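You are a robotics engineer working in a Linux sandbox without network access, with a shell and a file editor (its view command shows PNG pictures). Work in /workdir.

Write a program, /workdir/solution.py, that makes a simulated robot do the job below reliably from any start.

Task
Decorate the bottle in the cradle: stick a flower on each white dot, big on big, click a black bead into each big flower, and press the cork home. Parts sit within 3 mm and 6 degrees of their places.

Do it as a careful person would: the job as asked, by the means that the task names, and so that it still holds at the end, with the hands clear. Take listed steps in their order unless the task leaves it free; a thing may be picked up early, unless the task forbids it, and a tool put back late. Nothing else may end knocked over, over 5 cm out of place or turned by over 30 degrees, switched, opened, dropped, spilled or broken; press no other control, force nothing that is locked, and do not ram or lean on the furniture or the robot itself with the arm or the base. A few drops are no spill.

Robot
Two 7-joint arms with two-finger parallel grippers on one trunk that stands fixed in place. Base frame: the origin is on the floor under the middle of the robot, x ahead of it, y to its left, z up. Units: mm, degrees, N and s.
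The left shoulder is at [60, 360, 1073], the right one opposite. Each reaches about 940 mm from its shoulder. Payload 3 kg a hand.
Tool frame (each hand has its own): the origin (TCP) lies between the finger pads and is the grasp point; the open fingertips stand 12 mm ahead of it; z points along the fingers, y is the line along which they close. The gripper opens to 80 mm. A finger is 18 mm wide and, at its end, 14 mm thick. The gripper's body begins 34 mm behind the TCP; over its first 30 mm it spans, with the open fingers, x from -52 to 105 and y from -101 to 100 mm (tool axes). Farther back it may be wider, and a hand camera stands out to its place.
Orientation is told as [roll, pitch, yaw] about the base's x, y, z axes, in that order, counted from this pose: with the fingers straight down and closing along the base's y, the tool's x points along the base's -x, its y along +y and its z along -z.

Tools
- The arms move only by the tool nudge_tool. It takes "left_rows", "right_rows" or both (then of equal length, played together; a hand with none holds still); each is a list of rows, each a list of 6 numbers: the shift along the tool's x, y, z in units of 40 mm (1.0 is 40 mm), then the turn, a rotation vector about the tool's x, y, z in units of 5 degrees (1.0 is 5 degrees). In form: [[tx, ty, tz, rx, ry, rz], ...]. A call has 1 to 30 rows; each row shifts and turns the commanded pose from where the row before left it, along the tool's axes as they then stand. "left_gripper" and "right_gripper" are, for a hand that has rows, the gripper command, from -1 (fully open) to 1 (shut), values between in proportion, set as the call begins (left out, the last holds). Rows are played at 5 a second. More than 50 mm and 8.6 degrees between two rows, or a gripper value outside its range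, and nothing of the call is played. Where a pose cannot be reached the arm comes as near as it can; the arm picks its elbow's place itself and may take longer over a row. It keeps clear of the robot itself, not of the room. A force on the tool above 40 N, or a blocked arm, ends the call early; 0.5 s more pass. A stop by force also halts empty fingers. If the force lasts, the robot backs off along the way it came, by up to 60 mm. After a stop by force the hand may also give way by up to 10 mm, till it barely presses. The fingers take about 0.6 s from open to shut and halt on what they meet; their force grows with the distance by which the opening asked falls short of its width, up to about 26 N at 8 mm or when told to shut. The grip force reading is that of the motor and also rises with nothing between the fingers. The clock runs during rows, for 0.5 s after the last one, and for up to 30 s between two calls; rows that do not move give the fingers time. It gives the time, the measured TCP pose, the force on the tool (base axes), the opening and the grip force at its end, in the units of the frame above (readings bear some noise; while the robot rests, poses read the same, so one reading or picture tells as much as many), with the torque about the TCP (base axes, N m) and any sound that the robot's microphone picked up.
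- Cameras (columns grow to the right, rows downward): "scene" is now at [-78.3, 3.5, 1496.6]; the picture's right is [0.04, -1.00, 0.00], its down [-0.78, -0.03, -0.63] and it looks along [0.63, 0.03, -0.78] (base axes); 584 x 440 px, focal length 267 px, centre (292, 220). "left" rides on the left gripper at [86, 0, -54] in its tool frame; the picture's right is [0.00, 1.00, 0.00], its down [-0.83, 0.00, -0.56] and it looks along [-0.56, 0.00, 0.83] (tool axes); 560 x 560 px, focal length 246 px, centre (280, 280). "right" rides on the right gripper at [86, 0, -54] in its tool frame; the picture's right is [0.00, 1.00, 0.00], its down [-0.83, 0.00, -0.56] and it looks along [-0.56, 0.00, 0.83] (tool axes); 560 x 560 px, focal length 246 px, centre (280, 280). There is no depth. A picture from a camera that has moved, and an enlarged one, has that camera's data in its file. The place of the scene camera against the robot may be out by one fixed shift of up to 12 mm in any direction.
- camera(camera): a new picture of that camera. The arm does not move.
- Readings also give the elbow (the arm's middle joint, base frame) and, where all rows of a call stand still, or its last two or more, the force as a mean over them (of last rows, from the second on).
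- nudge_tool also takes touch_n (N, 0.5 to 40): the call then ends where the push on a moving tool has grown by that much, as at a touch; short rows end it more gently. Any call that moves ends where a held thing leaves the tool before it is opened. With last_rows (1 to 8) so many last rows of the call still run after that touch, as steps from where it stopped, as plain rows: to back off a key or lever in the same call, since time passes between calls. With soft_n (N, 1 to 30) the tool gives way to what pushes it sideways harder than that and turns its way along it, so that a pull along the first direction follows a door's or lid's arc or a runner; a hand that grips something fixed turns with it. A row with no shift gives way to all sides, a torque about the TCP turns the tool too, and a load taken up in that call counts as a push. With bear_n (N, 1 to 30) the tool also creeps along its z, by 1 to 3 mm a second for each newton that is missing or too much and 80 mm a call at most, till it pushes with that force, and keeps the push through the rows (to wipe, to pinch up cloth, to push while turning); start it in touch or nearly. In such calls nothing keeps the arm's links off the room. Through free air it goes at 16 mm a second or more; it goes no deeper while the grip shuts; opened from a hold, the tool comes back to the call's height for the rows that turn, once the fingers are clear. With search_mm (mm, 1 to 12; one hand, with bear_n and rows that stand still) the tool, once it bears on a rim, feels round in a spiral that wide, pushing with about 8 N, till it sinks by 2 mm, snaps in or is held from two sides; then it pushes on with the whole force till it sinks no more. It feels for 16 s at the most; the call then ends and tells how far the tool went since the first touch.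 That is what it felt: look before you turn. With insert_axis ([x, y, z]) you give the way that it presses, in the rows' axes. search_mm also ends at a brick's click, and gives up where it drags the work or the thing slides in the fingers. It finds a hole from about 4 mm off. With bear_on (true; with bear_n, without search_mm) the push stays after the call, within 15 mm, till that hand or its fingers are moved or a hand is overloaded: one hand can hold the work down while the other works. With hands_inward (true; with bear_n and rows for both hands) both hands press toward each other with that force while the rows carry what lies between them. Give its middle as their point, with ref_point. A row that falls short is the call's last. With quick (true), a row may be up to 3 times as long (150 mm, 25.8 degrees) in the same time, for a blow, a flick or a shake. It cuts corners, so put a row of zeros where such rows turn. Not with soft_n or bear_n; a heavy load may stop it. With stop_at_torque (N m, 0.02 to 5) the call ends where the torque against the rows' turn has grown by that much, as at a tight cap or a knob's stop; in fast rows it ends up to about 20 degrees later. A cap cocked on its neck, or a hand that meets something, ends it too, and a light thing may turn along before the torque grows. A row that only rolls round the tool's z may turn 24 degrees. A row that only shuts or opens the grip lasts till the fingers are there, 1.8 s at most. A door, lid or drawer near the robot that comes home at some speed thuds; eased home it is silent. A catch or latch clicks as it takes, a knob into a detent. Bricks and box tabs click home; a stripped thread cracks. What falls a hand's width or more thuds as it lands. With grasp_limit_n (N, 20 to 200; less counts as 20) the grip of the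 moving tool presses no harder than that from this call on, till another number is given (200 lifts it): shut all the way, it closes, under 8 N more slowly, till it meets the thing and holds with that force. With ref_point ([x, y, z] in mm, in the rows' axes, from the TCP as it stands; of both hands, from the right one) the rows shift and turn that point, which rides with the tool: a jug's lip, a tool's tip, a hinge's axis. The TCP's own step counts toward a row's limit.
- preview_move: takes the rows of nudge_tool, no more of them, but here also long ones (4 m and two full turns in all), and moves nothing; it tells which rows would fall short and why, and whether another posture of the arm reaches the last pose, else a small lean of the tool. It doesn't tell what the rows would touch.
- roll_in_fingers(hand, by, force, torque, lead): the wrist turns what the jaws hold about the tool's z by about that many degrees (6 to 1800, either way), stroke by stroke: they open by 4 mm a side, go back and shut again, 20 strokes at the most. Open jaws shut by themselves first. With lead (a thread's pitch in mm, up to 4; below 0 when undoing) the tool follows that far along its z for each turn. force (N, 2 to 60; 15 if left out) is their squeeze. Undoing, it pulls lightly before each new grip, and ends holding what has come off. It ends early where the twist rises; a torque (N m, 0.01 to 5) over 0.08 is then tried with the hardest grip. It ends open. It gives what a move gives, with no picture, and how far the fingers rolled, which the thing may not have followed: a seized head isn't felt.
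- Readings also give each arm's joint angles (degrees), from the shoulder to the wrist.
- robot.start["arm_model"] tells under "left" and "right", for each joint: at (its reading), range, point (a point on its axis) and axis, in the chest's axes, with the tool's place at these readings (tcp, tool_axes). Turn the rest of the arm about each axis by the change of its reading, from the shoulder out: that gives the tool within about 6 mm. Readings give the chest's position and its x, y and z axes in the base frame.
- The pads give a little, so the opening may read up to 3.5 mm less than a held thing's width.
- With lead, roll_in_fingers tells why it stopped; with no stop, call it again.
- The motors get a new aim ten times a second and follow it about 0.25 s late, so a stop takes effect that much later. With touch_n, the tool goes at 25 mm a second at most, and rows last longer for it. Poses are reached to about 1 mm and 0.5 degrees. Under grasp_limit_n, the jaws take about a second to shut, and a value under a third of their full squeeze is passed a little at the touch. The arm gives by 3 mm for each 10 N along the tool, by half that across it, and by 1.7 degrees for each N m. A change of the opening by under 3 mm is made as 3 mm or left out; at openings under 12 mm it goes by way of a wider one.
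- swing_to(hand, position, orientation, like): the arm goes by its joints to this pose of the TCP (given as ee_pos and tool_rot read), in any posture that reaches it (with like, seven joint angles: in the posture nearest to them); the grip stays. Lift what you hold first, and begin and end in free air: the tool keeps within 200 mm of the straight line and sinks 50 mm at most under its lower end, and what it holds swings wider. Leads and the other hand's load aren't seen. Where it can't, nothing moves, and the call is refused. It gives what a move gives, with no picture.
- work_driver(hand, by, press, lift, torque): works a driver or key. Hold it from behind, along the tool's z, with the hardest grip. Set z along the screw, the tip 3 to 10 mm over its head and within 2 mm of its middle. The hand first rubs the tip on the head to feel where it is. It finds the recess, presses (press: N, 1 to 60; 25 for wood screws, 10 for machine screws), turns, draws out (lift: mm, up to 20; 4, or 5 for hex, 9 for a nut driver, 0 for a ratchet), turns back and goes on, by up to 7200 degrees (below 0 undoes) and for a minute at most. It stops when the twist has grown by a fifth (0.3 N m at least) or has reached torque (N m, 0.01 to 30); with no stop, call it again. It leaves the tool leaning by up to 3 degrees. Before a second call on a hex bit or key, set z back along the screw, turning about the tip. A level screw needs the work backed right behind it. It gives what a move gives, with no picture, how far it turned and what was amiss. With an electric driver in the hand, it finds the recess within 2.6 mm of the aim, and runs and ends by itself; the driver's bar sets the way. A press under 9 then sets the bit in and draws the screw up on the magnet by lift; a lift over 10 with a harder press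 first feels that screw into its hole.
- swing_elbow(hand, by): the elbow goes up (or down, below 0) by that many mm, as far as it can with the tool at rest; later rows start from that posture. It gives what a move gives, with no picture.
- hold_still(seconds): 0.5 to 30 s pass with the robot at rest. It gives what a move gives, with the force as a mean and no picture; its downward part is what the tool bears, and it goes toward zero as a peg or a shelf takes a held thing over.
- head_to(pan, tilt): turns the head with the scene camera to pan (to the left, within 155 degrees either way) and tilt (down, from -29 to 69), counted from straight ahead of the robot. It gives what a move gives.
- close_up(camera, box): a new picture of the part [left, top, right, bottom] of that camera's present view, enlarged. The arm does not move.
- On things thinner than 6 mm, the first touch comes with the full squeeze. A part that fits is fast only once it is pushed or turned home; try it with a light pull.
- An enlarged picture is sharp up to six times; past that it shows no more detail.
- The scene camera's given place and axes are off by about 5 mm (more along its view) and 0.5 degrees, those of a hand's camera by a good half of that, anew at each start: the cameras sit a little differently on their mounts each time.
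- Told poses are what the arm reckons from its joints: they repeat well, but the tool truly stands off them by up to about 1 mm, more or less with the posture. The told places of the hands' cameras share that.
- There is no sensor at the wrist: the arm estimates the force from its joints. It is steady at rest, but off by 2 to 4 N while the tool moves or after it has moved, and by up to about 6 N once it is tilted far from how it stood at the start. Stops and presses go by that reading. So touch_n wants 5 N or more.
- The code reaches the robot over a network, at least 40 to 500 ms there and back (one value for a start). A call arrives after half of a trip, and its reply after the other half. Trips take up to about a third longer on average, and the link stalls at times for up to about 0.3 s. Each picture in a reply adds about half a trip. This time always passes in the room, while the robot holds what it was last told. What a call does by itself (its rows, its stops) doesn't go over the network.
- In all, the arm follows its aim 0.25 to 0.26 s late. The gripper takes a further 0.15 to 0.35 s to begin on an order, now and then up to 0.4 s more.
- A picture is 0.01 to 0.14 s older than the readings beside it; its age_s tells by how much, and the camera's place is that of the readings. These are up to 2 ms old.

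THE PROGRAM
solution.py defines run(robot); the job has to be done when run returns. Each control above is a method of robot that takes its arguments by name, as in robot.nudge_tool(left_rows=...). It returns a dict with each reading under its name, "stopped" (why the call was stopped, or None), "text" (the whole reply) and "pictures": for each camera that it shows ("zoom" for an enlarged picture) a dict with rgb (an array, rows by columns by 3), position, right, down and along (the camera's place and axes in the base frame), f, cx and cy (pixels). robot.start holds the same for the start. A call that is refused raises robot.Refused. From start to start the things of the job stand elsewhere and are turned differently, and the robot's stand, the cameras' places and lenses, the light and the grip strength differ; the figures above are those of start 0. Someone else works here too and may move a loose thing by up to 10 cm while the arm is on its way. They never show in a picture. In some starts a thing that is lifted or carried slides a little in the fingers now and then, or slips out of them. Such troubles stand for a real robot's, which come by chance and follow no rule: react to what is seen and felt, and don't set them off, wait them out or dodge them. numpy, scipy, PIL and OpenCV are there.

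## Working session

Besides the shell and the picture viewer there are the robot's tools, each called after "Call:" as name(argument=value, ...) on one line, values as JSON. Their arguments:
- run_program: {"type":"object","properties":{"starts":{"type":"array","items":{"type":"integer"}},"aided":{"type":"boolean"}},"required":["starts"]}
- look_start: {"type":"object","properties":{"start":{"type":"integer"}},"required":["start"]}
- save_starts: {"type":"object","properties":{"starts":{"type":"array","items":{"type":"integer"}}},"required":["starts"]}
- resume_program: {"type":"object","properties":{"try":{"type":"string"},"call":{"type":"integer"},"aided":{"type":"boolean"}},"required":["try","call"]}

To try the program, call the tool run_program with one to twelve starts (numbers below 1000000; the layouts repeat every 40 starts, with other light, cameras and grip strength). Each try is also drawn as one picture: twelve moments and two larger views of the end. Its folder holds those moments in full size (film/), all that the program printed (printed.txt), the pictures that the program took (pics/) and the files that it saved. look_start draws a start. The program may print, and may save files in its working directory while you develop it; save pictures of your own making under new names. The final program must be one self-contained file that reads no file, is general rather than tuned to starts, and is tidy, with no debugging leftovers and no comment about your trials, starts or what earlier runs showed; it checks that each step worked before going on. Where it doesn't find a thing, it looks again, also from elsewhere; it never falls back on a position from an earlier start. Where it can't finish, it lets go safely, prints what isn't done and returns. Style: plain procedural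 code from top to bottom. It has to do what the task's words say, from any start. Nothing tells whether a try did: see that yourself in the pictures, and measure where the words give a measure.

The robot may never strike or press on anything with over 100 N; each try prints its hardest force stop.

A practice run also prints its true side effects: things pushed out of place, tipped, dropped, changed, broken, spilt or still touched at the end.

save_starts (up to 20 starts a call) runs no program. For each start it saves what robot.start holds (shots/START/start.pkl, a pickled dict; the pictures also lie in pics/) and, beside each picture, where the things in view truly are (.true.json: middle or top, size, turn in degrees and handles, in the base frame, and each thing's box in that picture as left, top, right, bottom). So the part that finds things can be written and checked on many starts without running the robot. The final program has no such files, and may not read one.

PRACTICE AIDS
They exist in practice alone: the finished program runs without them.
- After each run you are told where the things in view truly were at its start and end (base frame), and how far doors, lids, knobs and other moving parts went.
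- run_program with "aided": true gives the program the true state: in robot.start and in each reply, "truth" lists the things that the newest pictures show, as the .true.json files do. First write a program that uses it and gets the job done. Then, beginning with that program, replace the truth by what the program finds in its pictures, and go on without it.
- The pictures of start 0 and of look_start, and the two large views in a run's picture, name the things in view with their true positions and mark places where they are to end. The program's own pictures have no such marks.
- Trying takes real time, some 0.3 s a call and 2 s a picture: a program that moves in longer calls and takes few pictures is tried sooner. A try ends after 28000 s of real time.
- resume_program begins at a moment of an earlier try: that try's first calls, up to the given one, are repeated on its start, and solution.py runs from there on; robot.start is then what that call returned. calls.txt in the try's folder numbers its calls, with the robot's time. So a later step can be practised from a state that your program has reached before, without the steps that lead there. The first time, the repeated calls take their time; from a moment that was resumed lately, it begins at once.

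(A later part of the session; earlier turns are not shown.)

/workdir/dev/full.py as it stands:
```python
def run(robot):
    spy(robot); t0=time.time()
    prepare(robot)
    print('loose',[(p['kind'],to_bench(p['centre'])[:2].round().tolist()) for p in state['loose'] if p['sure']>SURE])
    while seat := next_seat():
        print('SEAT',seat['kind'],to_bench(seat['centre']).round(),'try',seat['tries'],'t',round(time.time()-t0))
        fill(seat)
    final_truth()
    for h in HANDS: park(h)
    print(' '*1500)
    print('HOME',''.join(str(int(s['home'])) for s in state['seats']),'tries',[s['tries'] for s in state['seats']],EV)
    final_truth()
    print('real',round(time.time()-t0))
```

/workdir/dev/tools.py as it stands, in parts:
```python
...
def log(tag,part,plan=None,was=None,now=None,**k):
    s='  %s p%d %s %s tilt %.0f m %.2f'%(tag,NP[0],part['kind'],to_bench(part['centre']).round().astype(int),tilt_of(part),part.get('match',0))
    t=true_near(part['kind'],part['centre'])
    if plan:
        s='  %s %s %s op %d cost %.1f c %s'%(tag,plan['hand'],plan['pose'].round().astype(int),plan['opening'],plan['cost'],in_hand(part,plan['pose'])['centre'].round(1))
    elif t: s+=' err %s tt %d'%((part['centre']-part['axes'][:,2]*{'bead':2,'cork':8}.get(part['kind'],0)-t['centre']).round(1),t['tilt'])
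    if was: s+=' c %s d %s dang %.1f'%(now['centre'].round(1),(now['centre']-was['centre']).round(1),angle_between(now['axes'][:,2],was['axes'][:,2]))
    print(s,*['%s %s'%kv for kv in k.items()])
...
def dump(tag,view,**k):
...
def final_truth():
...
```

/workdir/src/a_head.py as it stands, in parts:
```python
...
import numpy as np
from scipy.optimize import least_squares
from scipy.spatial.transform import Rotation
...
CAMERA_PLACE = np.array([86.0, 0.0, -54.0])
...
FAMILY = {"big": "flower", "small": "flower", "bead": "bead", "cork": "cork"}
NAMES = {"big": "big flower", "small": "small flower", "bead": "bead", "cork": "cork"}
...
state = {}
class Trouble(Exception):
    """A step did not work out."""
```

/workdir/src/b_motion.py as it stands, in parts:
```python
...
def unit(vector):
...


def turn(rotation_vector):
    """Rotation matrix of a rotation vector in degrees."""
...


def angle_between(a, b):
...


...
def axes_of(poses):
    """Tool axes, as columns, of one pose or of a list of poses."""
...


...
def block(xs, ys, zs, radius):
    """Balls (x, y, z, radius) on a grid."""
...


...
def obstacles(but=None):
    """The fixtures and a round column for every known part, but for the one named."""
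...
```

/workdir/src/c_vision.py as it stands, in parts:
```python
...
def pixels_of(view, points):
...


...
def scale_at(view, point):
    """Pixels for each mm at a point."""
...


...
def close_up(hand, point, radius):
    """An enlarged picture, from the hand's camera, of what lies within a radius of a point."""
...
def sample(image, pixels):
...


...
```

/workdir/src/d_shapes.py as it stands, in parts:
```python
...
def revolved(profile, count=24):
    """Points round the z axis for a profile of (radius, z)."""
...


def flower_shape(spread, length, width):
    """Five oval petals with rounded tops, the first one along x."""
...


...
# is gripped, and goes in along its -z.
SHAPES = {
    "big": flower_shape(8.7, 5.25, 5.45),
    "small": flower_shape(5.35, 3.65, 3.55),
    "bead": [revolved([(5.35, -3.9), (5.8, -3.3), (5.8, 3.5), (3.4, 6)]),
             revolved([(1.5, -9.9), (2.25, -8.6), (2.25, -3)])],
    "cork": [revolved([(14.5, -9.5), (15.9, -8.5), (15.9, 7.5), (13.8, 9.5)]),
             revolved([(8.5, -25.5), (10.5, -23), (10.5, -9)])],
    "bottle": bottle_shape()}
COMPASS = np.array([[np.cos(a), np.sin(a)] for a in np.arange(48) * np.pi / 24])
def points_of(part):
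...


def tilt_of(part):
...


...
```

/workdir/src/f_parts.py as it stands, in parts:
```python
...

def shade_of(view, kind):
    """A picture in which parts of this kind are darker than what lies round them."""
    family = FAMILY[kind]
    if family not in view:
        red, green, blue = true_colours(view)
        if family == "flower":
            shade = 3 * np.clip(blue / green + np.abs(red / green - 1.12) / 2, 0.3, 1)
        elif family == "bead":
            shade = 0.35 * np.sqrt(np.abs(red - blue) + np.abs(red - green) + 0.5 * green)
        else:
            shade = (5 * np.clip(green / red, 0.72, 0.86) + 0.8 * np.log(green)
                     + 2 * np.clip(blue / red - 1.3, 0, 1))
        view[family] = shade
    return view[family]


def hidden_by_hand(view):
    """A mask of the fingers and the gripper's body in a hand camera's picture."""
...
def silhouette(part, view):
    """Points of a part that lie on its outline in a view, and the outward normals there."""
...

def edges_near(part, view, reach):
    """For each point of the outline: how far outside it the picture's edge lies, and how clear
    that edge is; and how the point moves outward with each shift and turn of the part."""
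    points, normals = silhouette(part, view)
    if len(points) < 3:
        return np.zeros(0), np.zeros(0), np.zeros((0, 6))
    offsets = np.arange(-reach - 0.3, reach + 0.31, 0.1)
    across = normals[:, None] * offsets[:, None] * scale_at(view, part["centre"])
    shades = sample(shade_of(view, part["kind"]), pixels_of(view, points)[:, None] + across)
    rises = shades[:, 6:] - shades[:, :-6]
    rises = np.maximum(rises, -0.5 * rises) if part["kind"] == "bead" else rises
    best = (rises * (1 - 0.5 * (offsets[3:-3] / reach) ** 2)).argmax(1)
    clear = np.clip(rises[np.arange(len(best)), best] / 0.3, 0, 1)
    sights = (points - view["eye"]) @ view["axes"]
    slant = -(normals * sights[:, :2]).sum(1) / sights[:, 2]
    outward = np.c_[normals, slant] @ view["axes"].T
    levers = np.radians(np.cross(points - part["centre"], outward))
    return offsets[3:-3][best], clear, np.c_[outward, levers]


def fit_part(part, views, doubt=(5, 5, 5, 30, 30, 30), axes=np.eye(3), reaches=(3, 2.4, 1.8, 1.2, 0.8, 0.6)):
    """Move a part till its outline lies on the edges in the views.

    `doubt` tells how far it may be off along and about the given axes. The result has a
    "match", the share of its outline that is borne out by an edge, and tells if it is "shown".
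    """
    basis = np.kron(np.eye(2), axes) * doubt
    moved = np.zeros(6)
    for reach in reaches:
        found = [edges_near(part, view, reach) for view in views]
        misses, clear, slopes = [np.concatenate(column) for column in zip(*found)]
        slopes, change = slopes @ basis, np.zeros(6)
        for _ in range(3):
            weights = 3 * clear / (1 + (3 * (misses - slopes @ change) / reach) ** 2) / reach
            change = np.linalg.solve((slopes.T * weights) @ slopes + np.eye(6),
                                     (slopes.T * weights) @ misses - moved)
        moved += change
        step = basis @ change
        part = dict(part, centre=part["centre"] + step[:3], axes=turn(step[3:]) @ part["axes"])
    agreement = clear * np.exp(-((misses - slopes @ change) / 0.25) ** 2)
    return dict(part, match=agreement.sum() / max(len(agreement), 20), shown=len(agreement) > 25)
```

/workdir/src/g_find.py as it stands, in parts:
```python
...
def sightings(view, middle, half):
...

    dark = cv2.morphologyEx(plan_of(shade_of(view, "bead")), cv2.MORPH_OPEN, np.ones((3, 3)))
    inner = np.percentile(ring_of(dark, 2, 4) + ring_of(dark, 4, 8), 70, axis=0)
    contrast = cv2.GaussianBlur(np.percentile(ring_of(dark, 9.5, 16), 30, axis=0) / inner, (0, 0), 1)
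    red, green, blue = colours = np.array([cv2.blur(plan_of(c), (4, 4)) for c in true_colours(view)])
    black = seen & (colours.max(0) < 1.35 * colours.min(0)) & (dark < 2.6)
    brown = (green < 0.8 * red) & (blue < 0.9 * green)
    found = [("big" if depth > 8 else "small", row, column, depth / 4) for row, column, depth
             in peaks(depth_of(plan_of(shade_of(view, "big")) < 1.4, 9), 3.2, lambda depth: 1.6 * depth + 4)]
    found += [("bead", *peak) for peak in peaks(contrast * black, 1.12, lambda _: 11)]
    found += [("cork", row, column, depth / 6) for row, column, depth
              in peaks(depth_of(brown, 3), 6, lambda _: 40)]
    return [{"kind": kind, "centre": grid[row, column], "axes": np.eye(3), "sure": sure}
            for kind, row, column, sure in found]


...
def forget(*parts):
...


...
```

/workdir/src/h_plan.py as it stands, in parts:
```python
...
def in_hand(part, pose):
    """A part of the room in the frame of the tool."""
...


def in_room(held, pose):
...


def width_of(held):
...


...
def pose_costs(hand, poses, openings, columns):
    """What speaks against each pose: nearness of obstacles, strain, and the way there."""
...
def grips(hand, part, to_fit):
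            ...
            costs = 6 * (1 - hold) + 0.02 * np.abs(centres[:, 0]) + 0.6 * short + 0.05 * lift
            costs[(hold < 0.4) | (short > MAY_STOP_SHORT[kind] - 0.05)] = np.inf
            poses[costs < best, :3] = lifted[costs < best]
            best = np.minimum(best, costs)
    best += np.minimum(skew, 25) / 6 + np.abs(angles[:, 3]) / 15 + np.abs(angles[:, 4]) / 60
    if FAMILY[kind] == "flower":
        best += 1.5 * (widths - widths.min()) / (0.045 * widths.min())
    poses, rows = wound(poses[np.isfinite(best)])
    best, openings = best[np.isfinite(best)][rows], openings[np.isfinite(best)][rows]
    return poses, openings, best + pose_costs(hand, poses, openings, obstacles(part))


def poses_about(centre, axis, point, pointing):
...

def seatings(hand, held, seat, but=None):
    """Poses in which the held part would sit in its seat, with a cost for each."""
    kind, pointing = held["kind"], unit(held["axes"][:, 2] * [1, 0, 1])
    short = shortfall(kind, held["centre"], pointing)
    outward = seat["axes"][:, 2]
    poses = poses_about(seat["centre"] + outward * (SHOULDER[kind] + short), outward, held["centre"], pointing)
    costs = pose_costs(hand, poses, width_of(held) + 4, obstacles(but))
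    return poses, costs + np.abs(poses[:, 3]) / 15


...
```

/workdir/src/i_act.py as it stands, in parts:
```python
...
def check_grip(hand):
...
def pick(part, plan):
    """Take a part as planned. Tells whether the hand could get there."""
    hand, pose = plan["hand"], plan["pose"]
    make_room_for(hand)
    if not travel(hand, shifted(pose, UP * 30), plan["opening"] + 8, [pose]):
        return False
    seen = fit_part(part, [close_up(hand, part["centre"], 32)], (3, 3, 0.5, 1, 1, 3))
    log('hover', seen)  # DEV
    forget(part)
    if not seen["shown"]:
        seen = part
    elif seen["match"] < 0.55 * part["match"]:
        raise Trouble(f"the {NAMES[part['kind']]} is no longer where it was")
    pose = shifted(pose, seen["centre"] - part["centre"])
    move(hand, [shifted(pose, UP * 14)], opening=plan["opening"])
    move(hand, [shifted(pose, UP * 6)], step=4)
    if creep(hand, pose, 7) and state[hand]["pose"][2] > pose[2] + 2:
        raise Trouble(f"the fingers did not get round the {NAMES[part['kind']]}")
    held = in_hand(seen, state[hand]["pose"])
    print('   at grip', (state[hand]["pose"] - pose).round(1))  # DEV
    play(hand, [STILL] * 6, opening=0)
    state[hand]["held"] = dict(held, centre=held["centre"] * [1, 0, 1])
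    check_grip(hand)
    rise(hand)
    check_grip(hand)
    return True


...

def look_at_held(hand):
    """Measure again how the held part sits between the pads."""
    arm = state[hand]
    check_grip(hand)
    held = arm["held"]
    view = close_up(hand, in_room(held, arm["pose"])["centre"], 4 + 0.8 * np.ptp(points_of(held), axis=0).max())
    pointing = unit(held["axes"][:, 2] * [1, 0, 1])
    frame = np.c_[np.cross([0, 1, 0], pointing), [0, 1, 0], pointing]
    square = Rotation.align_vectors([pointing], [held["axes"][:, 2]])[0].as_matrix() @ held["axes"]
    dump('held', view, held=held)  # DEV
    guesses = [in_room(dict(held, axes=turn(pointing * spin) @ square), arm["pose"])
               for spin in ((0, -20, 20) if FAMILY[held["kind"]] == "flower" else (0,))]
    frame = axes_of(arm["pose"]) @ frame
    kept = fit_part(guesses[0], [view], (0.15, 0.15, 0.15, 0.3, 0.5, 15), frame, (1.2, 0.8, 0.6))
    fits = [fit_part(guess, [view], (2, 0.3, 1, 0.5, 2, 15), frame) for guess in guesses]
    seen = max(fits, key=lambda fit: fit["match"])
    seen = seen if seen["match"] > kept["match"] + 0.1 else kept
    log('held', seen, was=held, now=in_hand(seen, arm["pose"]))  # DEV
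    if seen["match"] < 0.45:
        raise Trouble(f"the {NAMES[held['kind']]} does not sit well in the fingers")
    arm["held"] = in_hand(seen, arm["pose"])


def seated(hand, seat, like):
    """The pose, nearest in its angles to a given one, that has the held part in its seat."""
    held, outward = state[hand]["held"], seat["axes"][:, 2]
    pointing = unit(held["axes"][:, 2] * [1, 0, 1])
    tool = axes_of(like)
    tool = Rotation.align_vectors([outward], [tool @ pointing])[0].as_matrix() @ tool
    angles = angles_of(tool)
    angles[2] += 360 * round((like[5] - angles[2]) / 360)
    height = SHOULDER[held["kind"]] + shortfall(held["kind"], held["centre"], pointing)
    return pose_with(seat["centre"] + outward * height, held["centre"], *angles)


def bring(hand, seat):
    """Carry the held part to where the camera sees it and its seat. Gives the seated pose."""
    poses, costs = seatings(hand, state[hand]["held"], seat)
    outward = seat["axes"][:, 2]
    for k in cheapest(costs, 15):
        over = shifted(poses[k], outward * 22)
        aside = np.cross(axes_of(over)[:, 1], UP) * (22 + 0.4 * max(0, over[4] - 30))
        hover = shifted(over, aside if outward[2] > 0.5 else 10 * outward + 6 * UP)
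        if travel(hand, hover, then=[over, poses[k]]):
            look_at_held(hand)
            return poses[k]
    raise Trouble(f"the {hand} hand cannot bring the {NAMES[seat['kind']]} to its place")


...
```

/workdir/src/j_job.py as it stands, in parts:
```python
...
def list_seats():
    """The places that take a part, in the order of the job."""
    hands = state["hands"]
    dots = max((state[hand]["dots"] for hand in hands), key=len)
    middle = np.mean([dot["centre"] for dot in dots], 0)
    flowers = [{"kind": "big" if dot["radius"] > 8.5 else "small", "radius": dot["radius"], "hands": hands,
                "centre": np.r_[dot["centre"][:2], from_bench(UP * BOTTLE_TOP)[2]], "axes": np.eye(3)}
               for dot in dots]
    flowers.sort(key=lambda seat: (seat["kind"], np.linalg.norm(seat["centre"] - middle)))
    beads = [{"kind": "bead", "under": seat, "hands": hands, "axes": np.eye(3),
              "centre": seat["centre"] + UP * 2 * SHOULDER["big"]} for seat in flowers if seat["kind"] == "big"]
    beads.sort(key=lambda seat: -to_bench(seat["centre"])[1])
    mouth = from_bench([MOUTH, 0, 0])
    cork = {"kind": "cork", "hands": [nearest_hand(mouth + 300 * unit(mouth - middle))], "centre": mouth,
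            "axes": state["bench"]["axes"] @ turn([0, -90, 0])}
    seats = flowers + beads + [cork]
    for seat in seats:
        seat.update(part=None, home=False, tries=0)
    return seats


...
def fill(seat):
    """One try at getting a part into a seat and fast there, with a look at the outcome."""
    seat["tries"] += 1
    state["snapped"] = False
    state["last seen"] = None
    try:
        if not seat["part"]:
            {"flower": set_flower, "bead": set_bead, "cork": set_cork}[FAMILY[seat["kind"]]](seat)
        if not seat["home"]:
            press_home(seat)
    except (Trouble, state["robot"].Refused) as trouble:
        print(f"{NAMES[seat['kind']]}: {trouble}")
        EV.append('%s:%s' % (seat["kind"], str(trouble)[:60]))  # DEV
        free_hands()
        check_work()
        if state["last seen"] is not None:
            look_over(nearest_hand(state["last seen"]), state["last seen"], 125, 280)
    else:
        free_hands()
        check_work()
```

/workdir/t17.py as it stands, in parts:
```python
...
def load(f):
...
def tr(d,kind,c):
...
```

View /tmp/m.png

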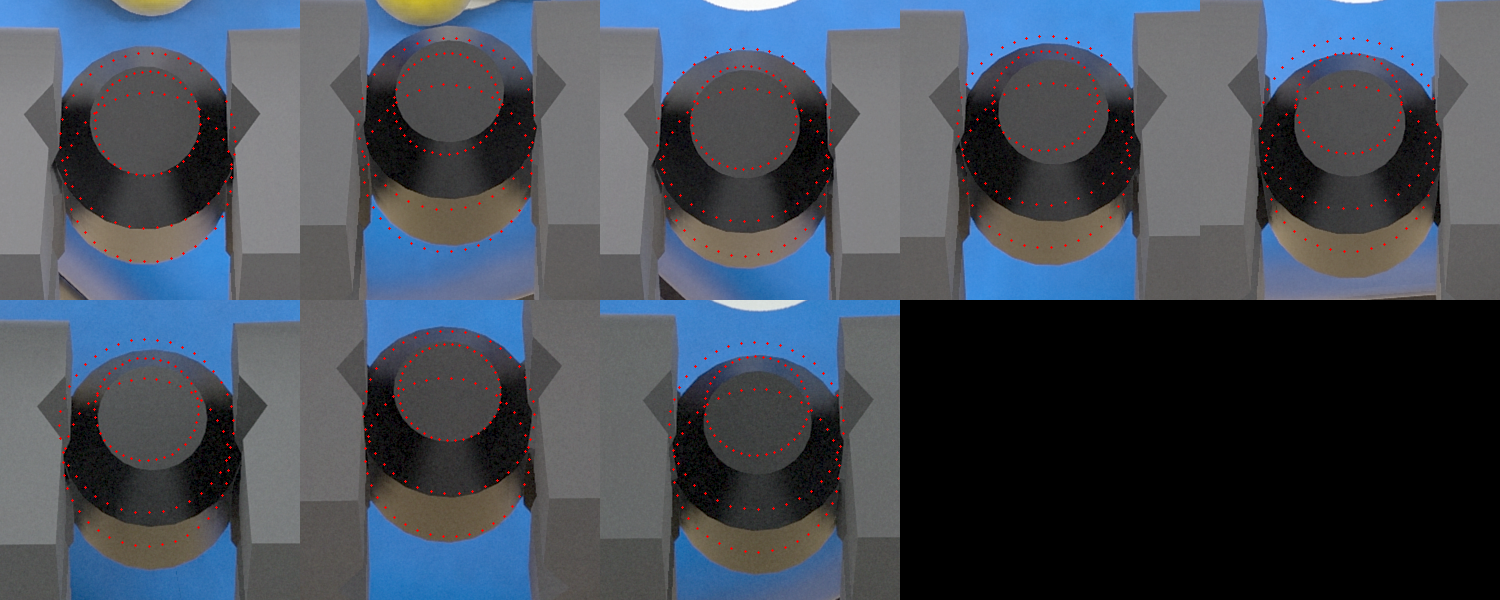

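```bash
cd /workdir; python3 - <<'E'
def sub(f,a,b,n=1):
    s=open(f).read(); assert s.count(a)>=1,(f,a); s=s.replace(a,b) if n==0 else s.replace(a,b,n); open(f,'w').write(s)
sub('src/d_shapes.py','''SHAPES = {
    "big": flower_shape(8.7, 5.25, 5.45),
    "small": flower_shape(5.35, 3.65, 3.55),
    "bead": [revolved([(5.35, -3.9), (5.8, -3.3), (5.8, 3.5), (3.4, 6)]),
             revolved([(1.5, -9.9), (2.25, -8.6), (2.25, -3)])],
    "cork": [revolved([(14.5, -9.5), (15.9, -8.5), (15.9, 7.5), (13.8, 9.5)]),
             revolved([(8.5, -25.5), (10.5, -23), (10.5, -9)])],
''','''HEADS = {"bead": [(5.35, -3.9), (5.8, -3.3), (5.8, 3.5), (3.4, 6)],
         "cork": [(14.5, -9.5), (15.9, -8.5), (15.9, 7.5), (13.8, 9.5)]}
SHAPES = {
    "big": flower_shape(8.7, 5.25, 5.45),
    "small": flower_shape(5.35, 3.65, 3.55),
    "bead": [revolved(HEADS["bead"]), revolved([(1.5, -9.9), (2.25, -8.6), (2.25, -3)])],
    "cork": [revolved(HEADS["cork"]), revolved([(8.5, -25.5), (10.5, -23), (10.5, -9)])],
''')
s=open('src/f_parts.py').read()
a=s.index('def edges_near('); b=s.index('    best = (rises')
s=s[:a]+'''def rims(part, view):
    """Points on the round edges of a bead's or cork's head that face a view, and normals there."""
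    profile = np.array(HEADS[part["kind"]])
    sides = np.diff(np.vstack([profile[0] * [0, 1], profile, profile[-1] * [0, 1]]), axis=0)
    faces = revolved(unit(sides[:, ::-1] * [1, -1]), 60).reshape(-1, 60, 3) @ part["axes"].T
    points = revolved(profile, 60).reshape(-1, 60, 3) @ part["axes"].T + part["centre"]
    sights = unit(view["eye"] - points)
    facing = np.maximum((faces[:-1] * sights).sum(2), (faces[1:] * sights).sum(2)) > 0.05
    flat = pixels_of(view, points)
    normals = unit(np.roll(flat, -1, 1) - np.roll(flat, 1, 1))[..., ::-1] * [1, -1]
    at = flat.astype(int).clip(0, len(view["rgb"]) - 1)
    free = facing & ~hidden_by_hand(view)[at[..., 1], at[..., 0]]
    return points[free], normals[free]


def edges_near(part, view, reach):
    """For each point of the outline: how far outside it the picture's edge lies, and how clear
    that edge is; and how the point moves outward with each shift and turn of the part."""
    by_rims = part.get("gripped") and part["kind"] in HEADS
    points, normals = rims(part, view) if by_rims else silhouette(part, view)
    if len(points) < 3:
        return np.zeros(0), np.zeros(0), np.zeros((0, 6))
    offsets = np.arange(-reach - 0.3, reach + 0.31, 0.1)
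    across = normals[:, None] * offsets[:, None] * scale_at(view, part["centre"])
    shades = sample(shade_of(view, "rims" if by_rims else FAMILY[part["kind"]]),
                    pixels_of(view, points)[:, None] + across)
    shades = cv2.GaussianBlur(shades, (0, 1), 1.5)
    rises = shades[:, 6:] - shades[:, :-6]
    if by_rims:
        rises = np.linalg.norm(rises, axis=2)
    elif part["kind"] == "bead":
        rises = np.maximum(rises, -0.5 * rises)
'''+s[b:]
s=s.replace('''def shade_of(view, kind):
    """A picture in which parts of this kind are darker than what lies round them."""
    family = FAMILY[kind]
''','''def shade_of(view, family):
    """A picture in which parts of a family are darker than what lies round them."""
''')
s=s.replace('''        if family == "flower":
''','''        if family == "rims":
            shade = 0.25 * np.sqrt(np.dstack([red, green, blue]))
        elif family == "flower":
''')
open('src/f_parts.py','w').write(s)
sub('src/g_find.py','shade_of(view, "big")','shade_of(view, "flower")')
s=open('src/i_act.py').read()
a=s.index('def look_at_held('); b=s.index('def seated(')
s=s[:a]+'''def held_as_seen(held, view):
    """How a view shows the held part to sit between the pads, which keep it square to them."""
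    pointing = unit(held["axes"][:, 2] * [1, 0, 1])
    square = Rotation.align_vectors([pointing], [held["axes"][:, 2]])[0].as_matrix() @ held["axes"]
    sight = unit(held["centre"] * [1, 0, 1] - CAMERA_PLACE)
    frame = np.c_[np.cross([0, 1, 0], sight), [0, 1, 0], sight]
    round_part = held["kind"] in HEADS
    fits = []
    for slide, tip, spin in block([0, -2.5, 2.5], [0, -15, 15], [0] if round_part else [0, -20, 20], 0)[:, :3]:
        guess = dict(held, centre=held["centre"] + slide * frame[:, 0], gripped=True,
                     axes=turn([0, tip, 0]) @ turn(pointing * spin) @ square)
        fits.append(fit_part(in_room(guess, view["pose"]), [view], (2, 0.3, 0.08, 0.3, 3, 0.3 if round_part else 10),
                             axes_of(view["pose"]) @ frame, (2, 1.6, 1.2, 0.8, 0.6)))
    scores = [fit["match"] - 0.004 * angle_between(fit["axes"][:, 2], axes_of(view["pose"]) @ pointing) for fit in fits]
    return dict(fits[np.argmax(scores)], gripped=False)


def look_at_held(hand):
    """Measure again how the held part sits between the pads."""
    arm = state[hand]
    check_grip(hand)
    held = arm["held"]
    view = close_up(hand, in_room(held, arm["pose"])["centre"], 4 + 0.8 * np.ptp(points_of(held), axis=0).max())
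    dump('held', view, held=held)  # DEV
    seen = held_as_seen(held, view)
    log('held', seen, was=held, now=in_hand(seen, arm["pose"]))  # DEV
    if seen["match"] < 0.45:
        raise Trouble(f"the {NAMES[held['kind']]} does not sit well in the fingers")
    arm["held"] = in_hand(seen, arm["pose"])


'''+s[b:]
open('src/i_act.py','w').write(s)
E
cat > t18.py <<'E'
from t17 import *
import time
for f in sorted(glob.glob('runs/%s/d_*held.pkl'%(sys.argv[2] if len(sys.argv)>2 else '*'))):
    d,v=load(f); h=d['held']
    if FAMILY[h['kind']]!=sys.argv[1]: continue
    t0=time.time(); p=held_as_seen(h,v); t=tr(d,h['kind'],p['centre']); n=in_hand(p,v['pose'])
    lean=lambda a:np.degrees(np.arctan2(a['axes'][0,2],a['axes'][2,2]))
    off={'bead':2,'cork':8}.get(h['kind'],0)
    print(f[5:-9],'m %.2f'%p['match'],'d',(n['centre']-h['centre']).round(1),'dlean %.1f'%(lean(n)-lean(h)),'err',((p['centre']-p['axes'][:,2]*off-t['centre'])@axes_of(v['pose'])).round(1),'tilt %.1f true %d'%(tilt_of(p),t['tilt']),'%.1fs'%(time.time()-t0))
E
python3 t18.py bead; python3 t18.py cork; python3 t18.py flower | head -30
```

```text
019_start0/d_150 m 0.66 d [ 0.  -0.1  0. ] dlean -0.5 err [-0.8 -0.2  0.8] tilt 0.5 true 0 0.1s
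019_start0/d_192 m 0.77 d [0.4 0.2 0.5] dlean -1.0 err [ 0.2  0.7 -0.3] tilt 0.9 true 1 0.1s
020_start0/d_020 m 0.65 d [-0.3  0.1 -0.5] dlean -0.8 err [-1.2  0.   0.4] tilt 0.7 true 1 0.1s
020_start0/d_024 m 0.60 d [-0.5  0.4 -0.7] dlean -0.5 err [-1.7 -0.   0.4] tilt 0.4 true 2 0.1s
020_start0/d_028 m 0.65 d [-0.8  0.1 -1.2] dlean -0.6 err [-1.4  0.7  0. ] tilt 0.8 true 0 0.1s
020_start3/d_021 m 0.64 d [-0.5  0.3 -0.7] dlean -2.3 err [-0.4  0.3  0.8] tilt 2.3 true 4 0.1s
020_start3/d_025 m 0.63 d [-0.  -0.1 -0.1] dlean -0.3 err [-0.6 -0.1  0.8] tilt 0.3 true 1 0.1s
020_start3/d_029 m 0.74 d [-0.6  0.1 -0.9] dlean -0.4 err [-0.6 -0.3 -0.5] tilt 0.5 true 0 0.1s
019_start0/d_246 m 0.68 d [-0.2 -0.1 -0.2] dlean -3.2 err [ 1.3 -0.6 -2.9] tilt 93.0 true 89 0.1s
019_start0/d_248 m 0.80 d [ 0.  -0.   0.1] dlean 0.3 err [ 0.8 -0.6 -1.2] tilt 90.2 true 89 0.1s
019_start3/d_184 m 0.55 d [0.8 0.2 1. ] dlean 0.8 err [-0.7 -0.1  0.4] tilt 90.7 true 90 0.1s
019_start3/d_190 m 0.74 d [ 0.1 -0.4  0.1] dlean -0.7 err [ 0.5 -0.4 -0.1] tilt 90.5 true 90 0.1s
019_start3/d_220 m 0.76 d [-0.1 -0.3 -0.2] dlean -0.2 err [ 0.1  0.4 -0.8] tilt 90.2 true 90 0.1s
019_start3/d_232 m 0.73 d [ 0.1 -0.5  0.2] dlean -0.3 err [ 0.1 -0.6 -0.8] tilt 90.3 true 90 0.1s
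020_start0/d_032 m 0.72 d [-0.1 -0.  -0.1] dlean -0.2 err [ 0.1 -0.1 -0.9] tilt 90.0 true 90 0.1s
020_start0/d_034 m 0.75 d [ 0.1 -0.   0.2] dlean -0.8 err [ 1.  -0.1 -1.4] tilt 90.3 true 90 0.1s
020_start3/d_033 m 0.79 d [ 0.1 -0.   0.1] dlean -0.7 err [ 0.3 -0.3 -0.5] tilt 90.7 true 90 0.1s
019_start0/d_020 m 0.87 d [0. 0. 0.] dlean -359.3 err [-0.5 -0.  -0.2] tilt 0.7 true 0 0.3s
019_start0/d_028 m 0.88 d [-0.3 -0.6 -0.4] dlean 0.4 err [-0.3 -0.   0.2] tilt 0.4 true 1 0.3s
019_start0/d_036 m 0.74 d [-0.2  0.1 -0.2] dlean -0.2 err [-0.6  0.2 -0.3] tilt 0.3 true 0 0.3s
019_start0/d_044 m 0.83 d [-0.4 -0.2 -0.6] dlean -359.5 err [-0.7 -0.  -0.2] tilt 0.5 true 1 0.3s
019_start0/d_051 m 0.85 d [-0.2  0.1 -0.2] dlean -359.8 err [-0.2  0.2 -0.3] tilt 0.7 true 1 0.3s
019_start0/d_058 m 0.83 d [-0.3 -0.3 -0.5] dlean 359.4 err [-0.6  0.2  0.2] tilt 0.7 true 0 0.3s
019_start0/d_065 m 0.84 d [-0.1  0.2 -0.1] dlean 359.4 err [-0.5 -0.1 -0.5] tilt 0.6 true 0 0.2s
019_start0/d_072 m 0.71 d [ 0.2 -0.   0.2] dlean -1.0 err [-0.  -0.2 -0.9] tilt 6.7 true 0 0.2s
019_start0/d_079 m 0.85 d [-0.4 -0.  -0.5] dlean -0.5 err [ 0.2 -0.5  0. ] tilt 0.6 true 0 0.2s
019_start0/d_086 m 0.84 d [-0.2 -0.  -0.3] dlean -0.0 err [ 0.1 -0.1 -1. ] tilt 0.7 true 1 0.2s
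019_start0/d_093 m 0.84 d [-0.3 -0.  -0.4] dlean 359.8 err [-0.5 -0.1 -0.4] tilt 0.5 true 1 0.2s
019_start0/d_100 m 0.86 d [0. 0. 0.] dlean -0.2 err [-0.4  0.  -0.4] tilt 2.0 true 0 0.2s
019_start0/d_107 m 0.86 d [0.2 0.  0.3] dlean -0.1 err [-0.3  0.3 -0.2] tilt 0.4 true 0 0.3s
019_start0/d_114 m 0.86 d [-0.2  0.  -0.3] dlean 0.3 err [ 0.  -0.4 -0.3] tilt 0.7 true 1 0.3s
019_start0/d_121 m 0.84 d [-0.1  0.3 -0.1] dlean 0.3 err [-0.4 -0.1  0.3] tilt 1.1 true 1 0.3s
019_start0/d_128 m 0.89 d [-0.3 -0.2 -0.4] dlean -359.0 err [-0.1  0.2 -0.4] tilt 1.1 true 1 0.3s
019_start0/d_135 m 0.86 d [-0.3 -0.1 -0.4] dlean 0.2 err [-0.1  0.2 -0. ] tilt 0.4 true 0 0.2s
019_start0/d_142 m 0.84 d [-0.2 -0.  -0.2] dlean 359.2 err [-0.3  0.1  0.3] tilt 1.0 true 0 0.2s
019_start3/d_126 m 0.74 d [-0.3 -0.  -0.4] dlean -0.3 err [-0.1 -0.1 -0.2] tilt 6.1 true 0 0.2s
019_start3/d_133 m 0.84 d [0.1 0.2 0.2] dlean -358.0 err [ 0.9  0.4 -0.5] tilt 1.9 true 0 0.2s
019_start3/d_140 m 0.85 d [ 0.5 -0.2  0.6] dlean -0.3 err [-0.5 -0.2  0.7] tilt 0.2 true 0 0.2s
019_start3/d_147 m 0.83 d [-0.1 -0.1 -0.1] dlean 1.2 err [-0.1  0.1  0.2] tilt 1.2 true 0 0.2s
019_start3/d_155 m 0.82 d [ 0.  -0.3  0. ] dlean 1.4 err [-0.5 -0.5 -0.5] tilt 1.7 true 1 0.3s
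019_start3/d_162 m 0.79 d [0.  0.  0.1] dlean 0.4 err [ 0.4  0.4 -0. ] tilt 0.3 true 0 0.3s
019_start3/d_170 m 0.79 d [0.1 0.1 0.1] dlean 1.4 err [0.5 0.2 0.5] tilt 1.4 true 1 0.3s
```

```bash
cd /workdir; python3 - <<'E'
def sub(f,a,b,n=1):
    s=open(f).read(); assert s.count(a)>=1,(f,a); s=s.replace(a,b) if n==0 else s.replace(a,b,n); open(f,'w').write(s)
sub('src/a_head.py','from scipy.optimize','from scipy.linalg import block_diag\nfrom scipy.optimize')
sub('src/f_parts.py','axes=np.eye(3), reaches','axes=np.eye(6), reaches')
sub('src/f_parts.py','basis = np.kron(np.eye(2), axes) * doubt','basis = axes * doubt')
s=open('src/i_act.py').read()
a=s.index('def held_as_seen('); b=s.index('def look_at_held(')
s=s[:a]+'''def held_as_seen(held, view):
    """How a view shows the held part to sit between the pads, which keep it square to them."""
    tool, closing = axes_of(view["pose"]), np.array([0, 1, 0])
    pointing = unit(held["axes"][:, 2] * [1, 0, 1])
    square = Rotation.align_vectors([pointing], [held["axes"][:, 2]])[0].as_matrix() @ held["axes"]
    sight = unit(held["centre"] * [1, 0, 1] - CAMERA_PLACE)
    axes = block_diag(*[tool @ np.c_[np.cross(closing, line), closing, line] for line in (sight, pointing)])
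    spins = [0] if held["kind"] in HEADS else [0, -20, 20]
    fits = []
    for slide, tip, spin, _ in block([0, -2.5, 2.5], [0, -15, 15], spins, 0):
        guess = dict(held, centre=held["centre"] + slide * np.cross(closing, sight), gripped=True,
                     axes=turn(closing * tip) @ turn(pointing * spin) @ square)
        fits.append(fit_part(in_room(guess, view["pose"]), [view], (2, 0.3, 0.08, 0.3, 3, 10), axes,
                             (2, 1.6, 1.2, 0.8, 0.6)))
    best = max(fits, key=lambda fit: fit["match"] - 0.004 * angle_between(fit["axes"][:, 2], tool @ pointing))
    return dict(best, gripped=False)


'''+s[b:]
s=s.replace('''    forget(part)
    if not seen["shown"]''','''    forget(part)
    state["tried"].append((hand, pose))
    if not seen["shown"]''')
open('src/i_act.py','w').write(s)
sub('src/h_plan.py','''    best, openings = best[np.isfinite(best)][rows], openings[np.isfinite(best)][rows]
''','''    best, openings = best[np.isfinite(best)][rows], openings[np.isfinite(best)][rows]
    for side, pose in state["tried"]:
        best += (side == hand) * (0.7 + 2 * (np.abs(poses - pose).max(1) < 25))
''')
sub('src/h_plan.py','''def seatings(hand, held, seat, but=None):
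    """Poses in which the held part would sit in its seat, with a cost for each."""
''','''def seatings(hand, held, seat, but=None, slack=0.8):
    """Poses in which the held part would sit in its seat, with a cost for each."""
''')
sub('src/h_plan.py','''    costs = pose_costs(hand, poses, width_of(held) + 4, obstacles(but))
    return poses, costs''','''    costs = pose_costs(hand, poses + np.r_[slack * outward, 0, 0, 0], width_of(held) + 4, obstacles(but))
    return poses, costs''')
sub('src/i_act.py','poses, costs = seatings(hand, state[hand]["held"], seat)','poses, costs = seatings(hand, state[hand]["held"], seat, slack=2)')
sub('src/j_job.py','''    seat["tries"] += 1
''','''    state["tried"] = seat["tried"]
    seat["tries"] += 1
''')
sub('src/j_job.py','seat.update(part=None, home=False, tries=0)','seat.update(part=None, home=False, tries=0, tried=[])')
sub('dev/full.py',"    print(' '*1500)\n","")
sub('dev/full.py',"    final_truth()\n    for h","    for h")
E
python3 t18.py flower | awk '{print $NF, $(NF-3)}' | sort -k2 -n | tail -3; ./mk.sh full
```

```text
0.3s 1.6
0.3s 1.8
0.3s 1.9
```

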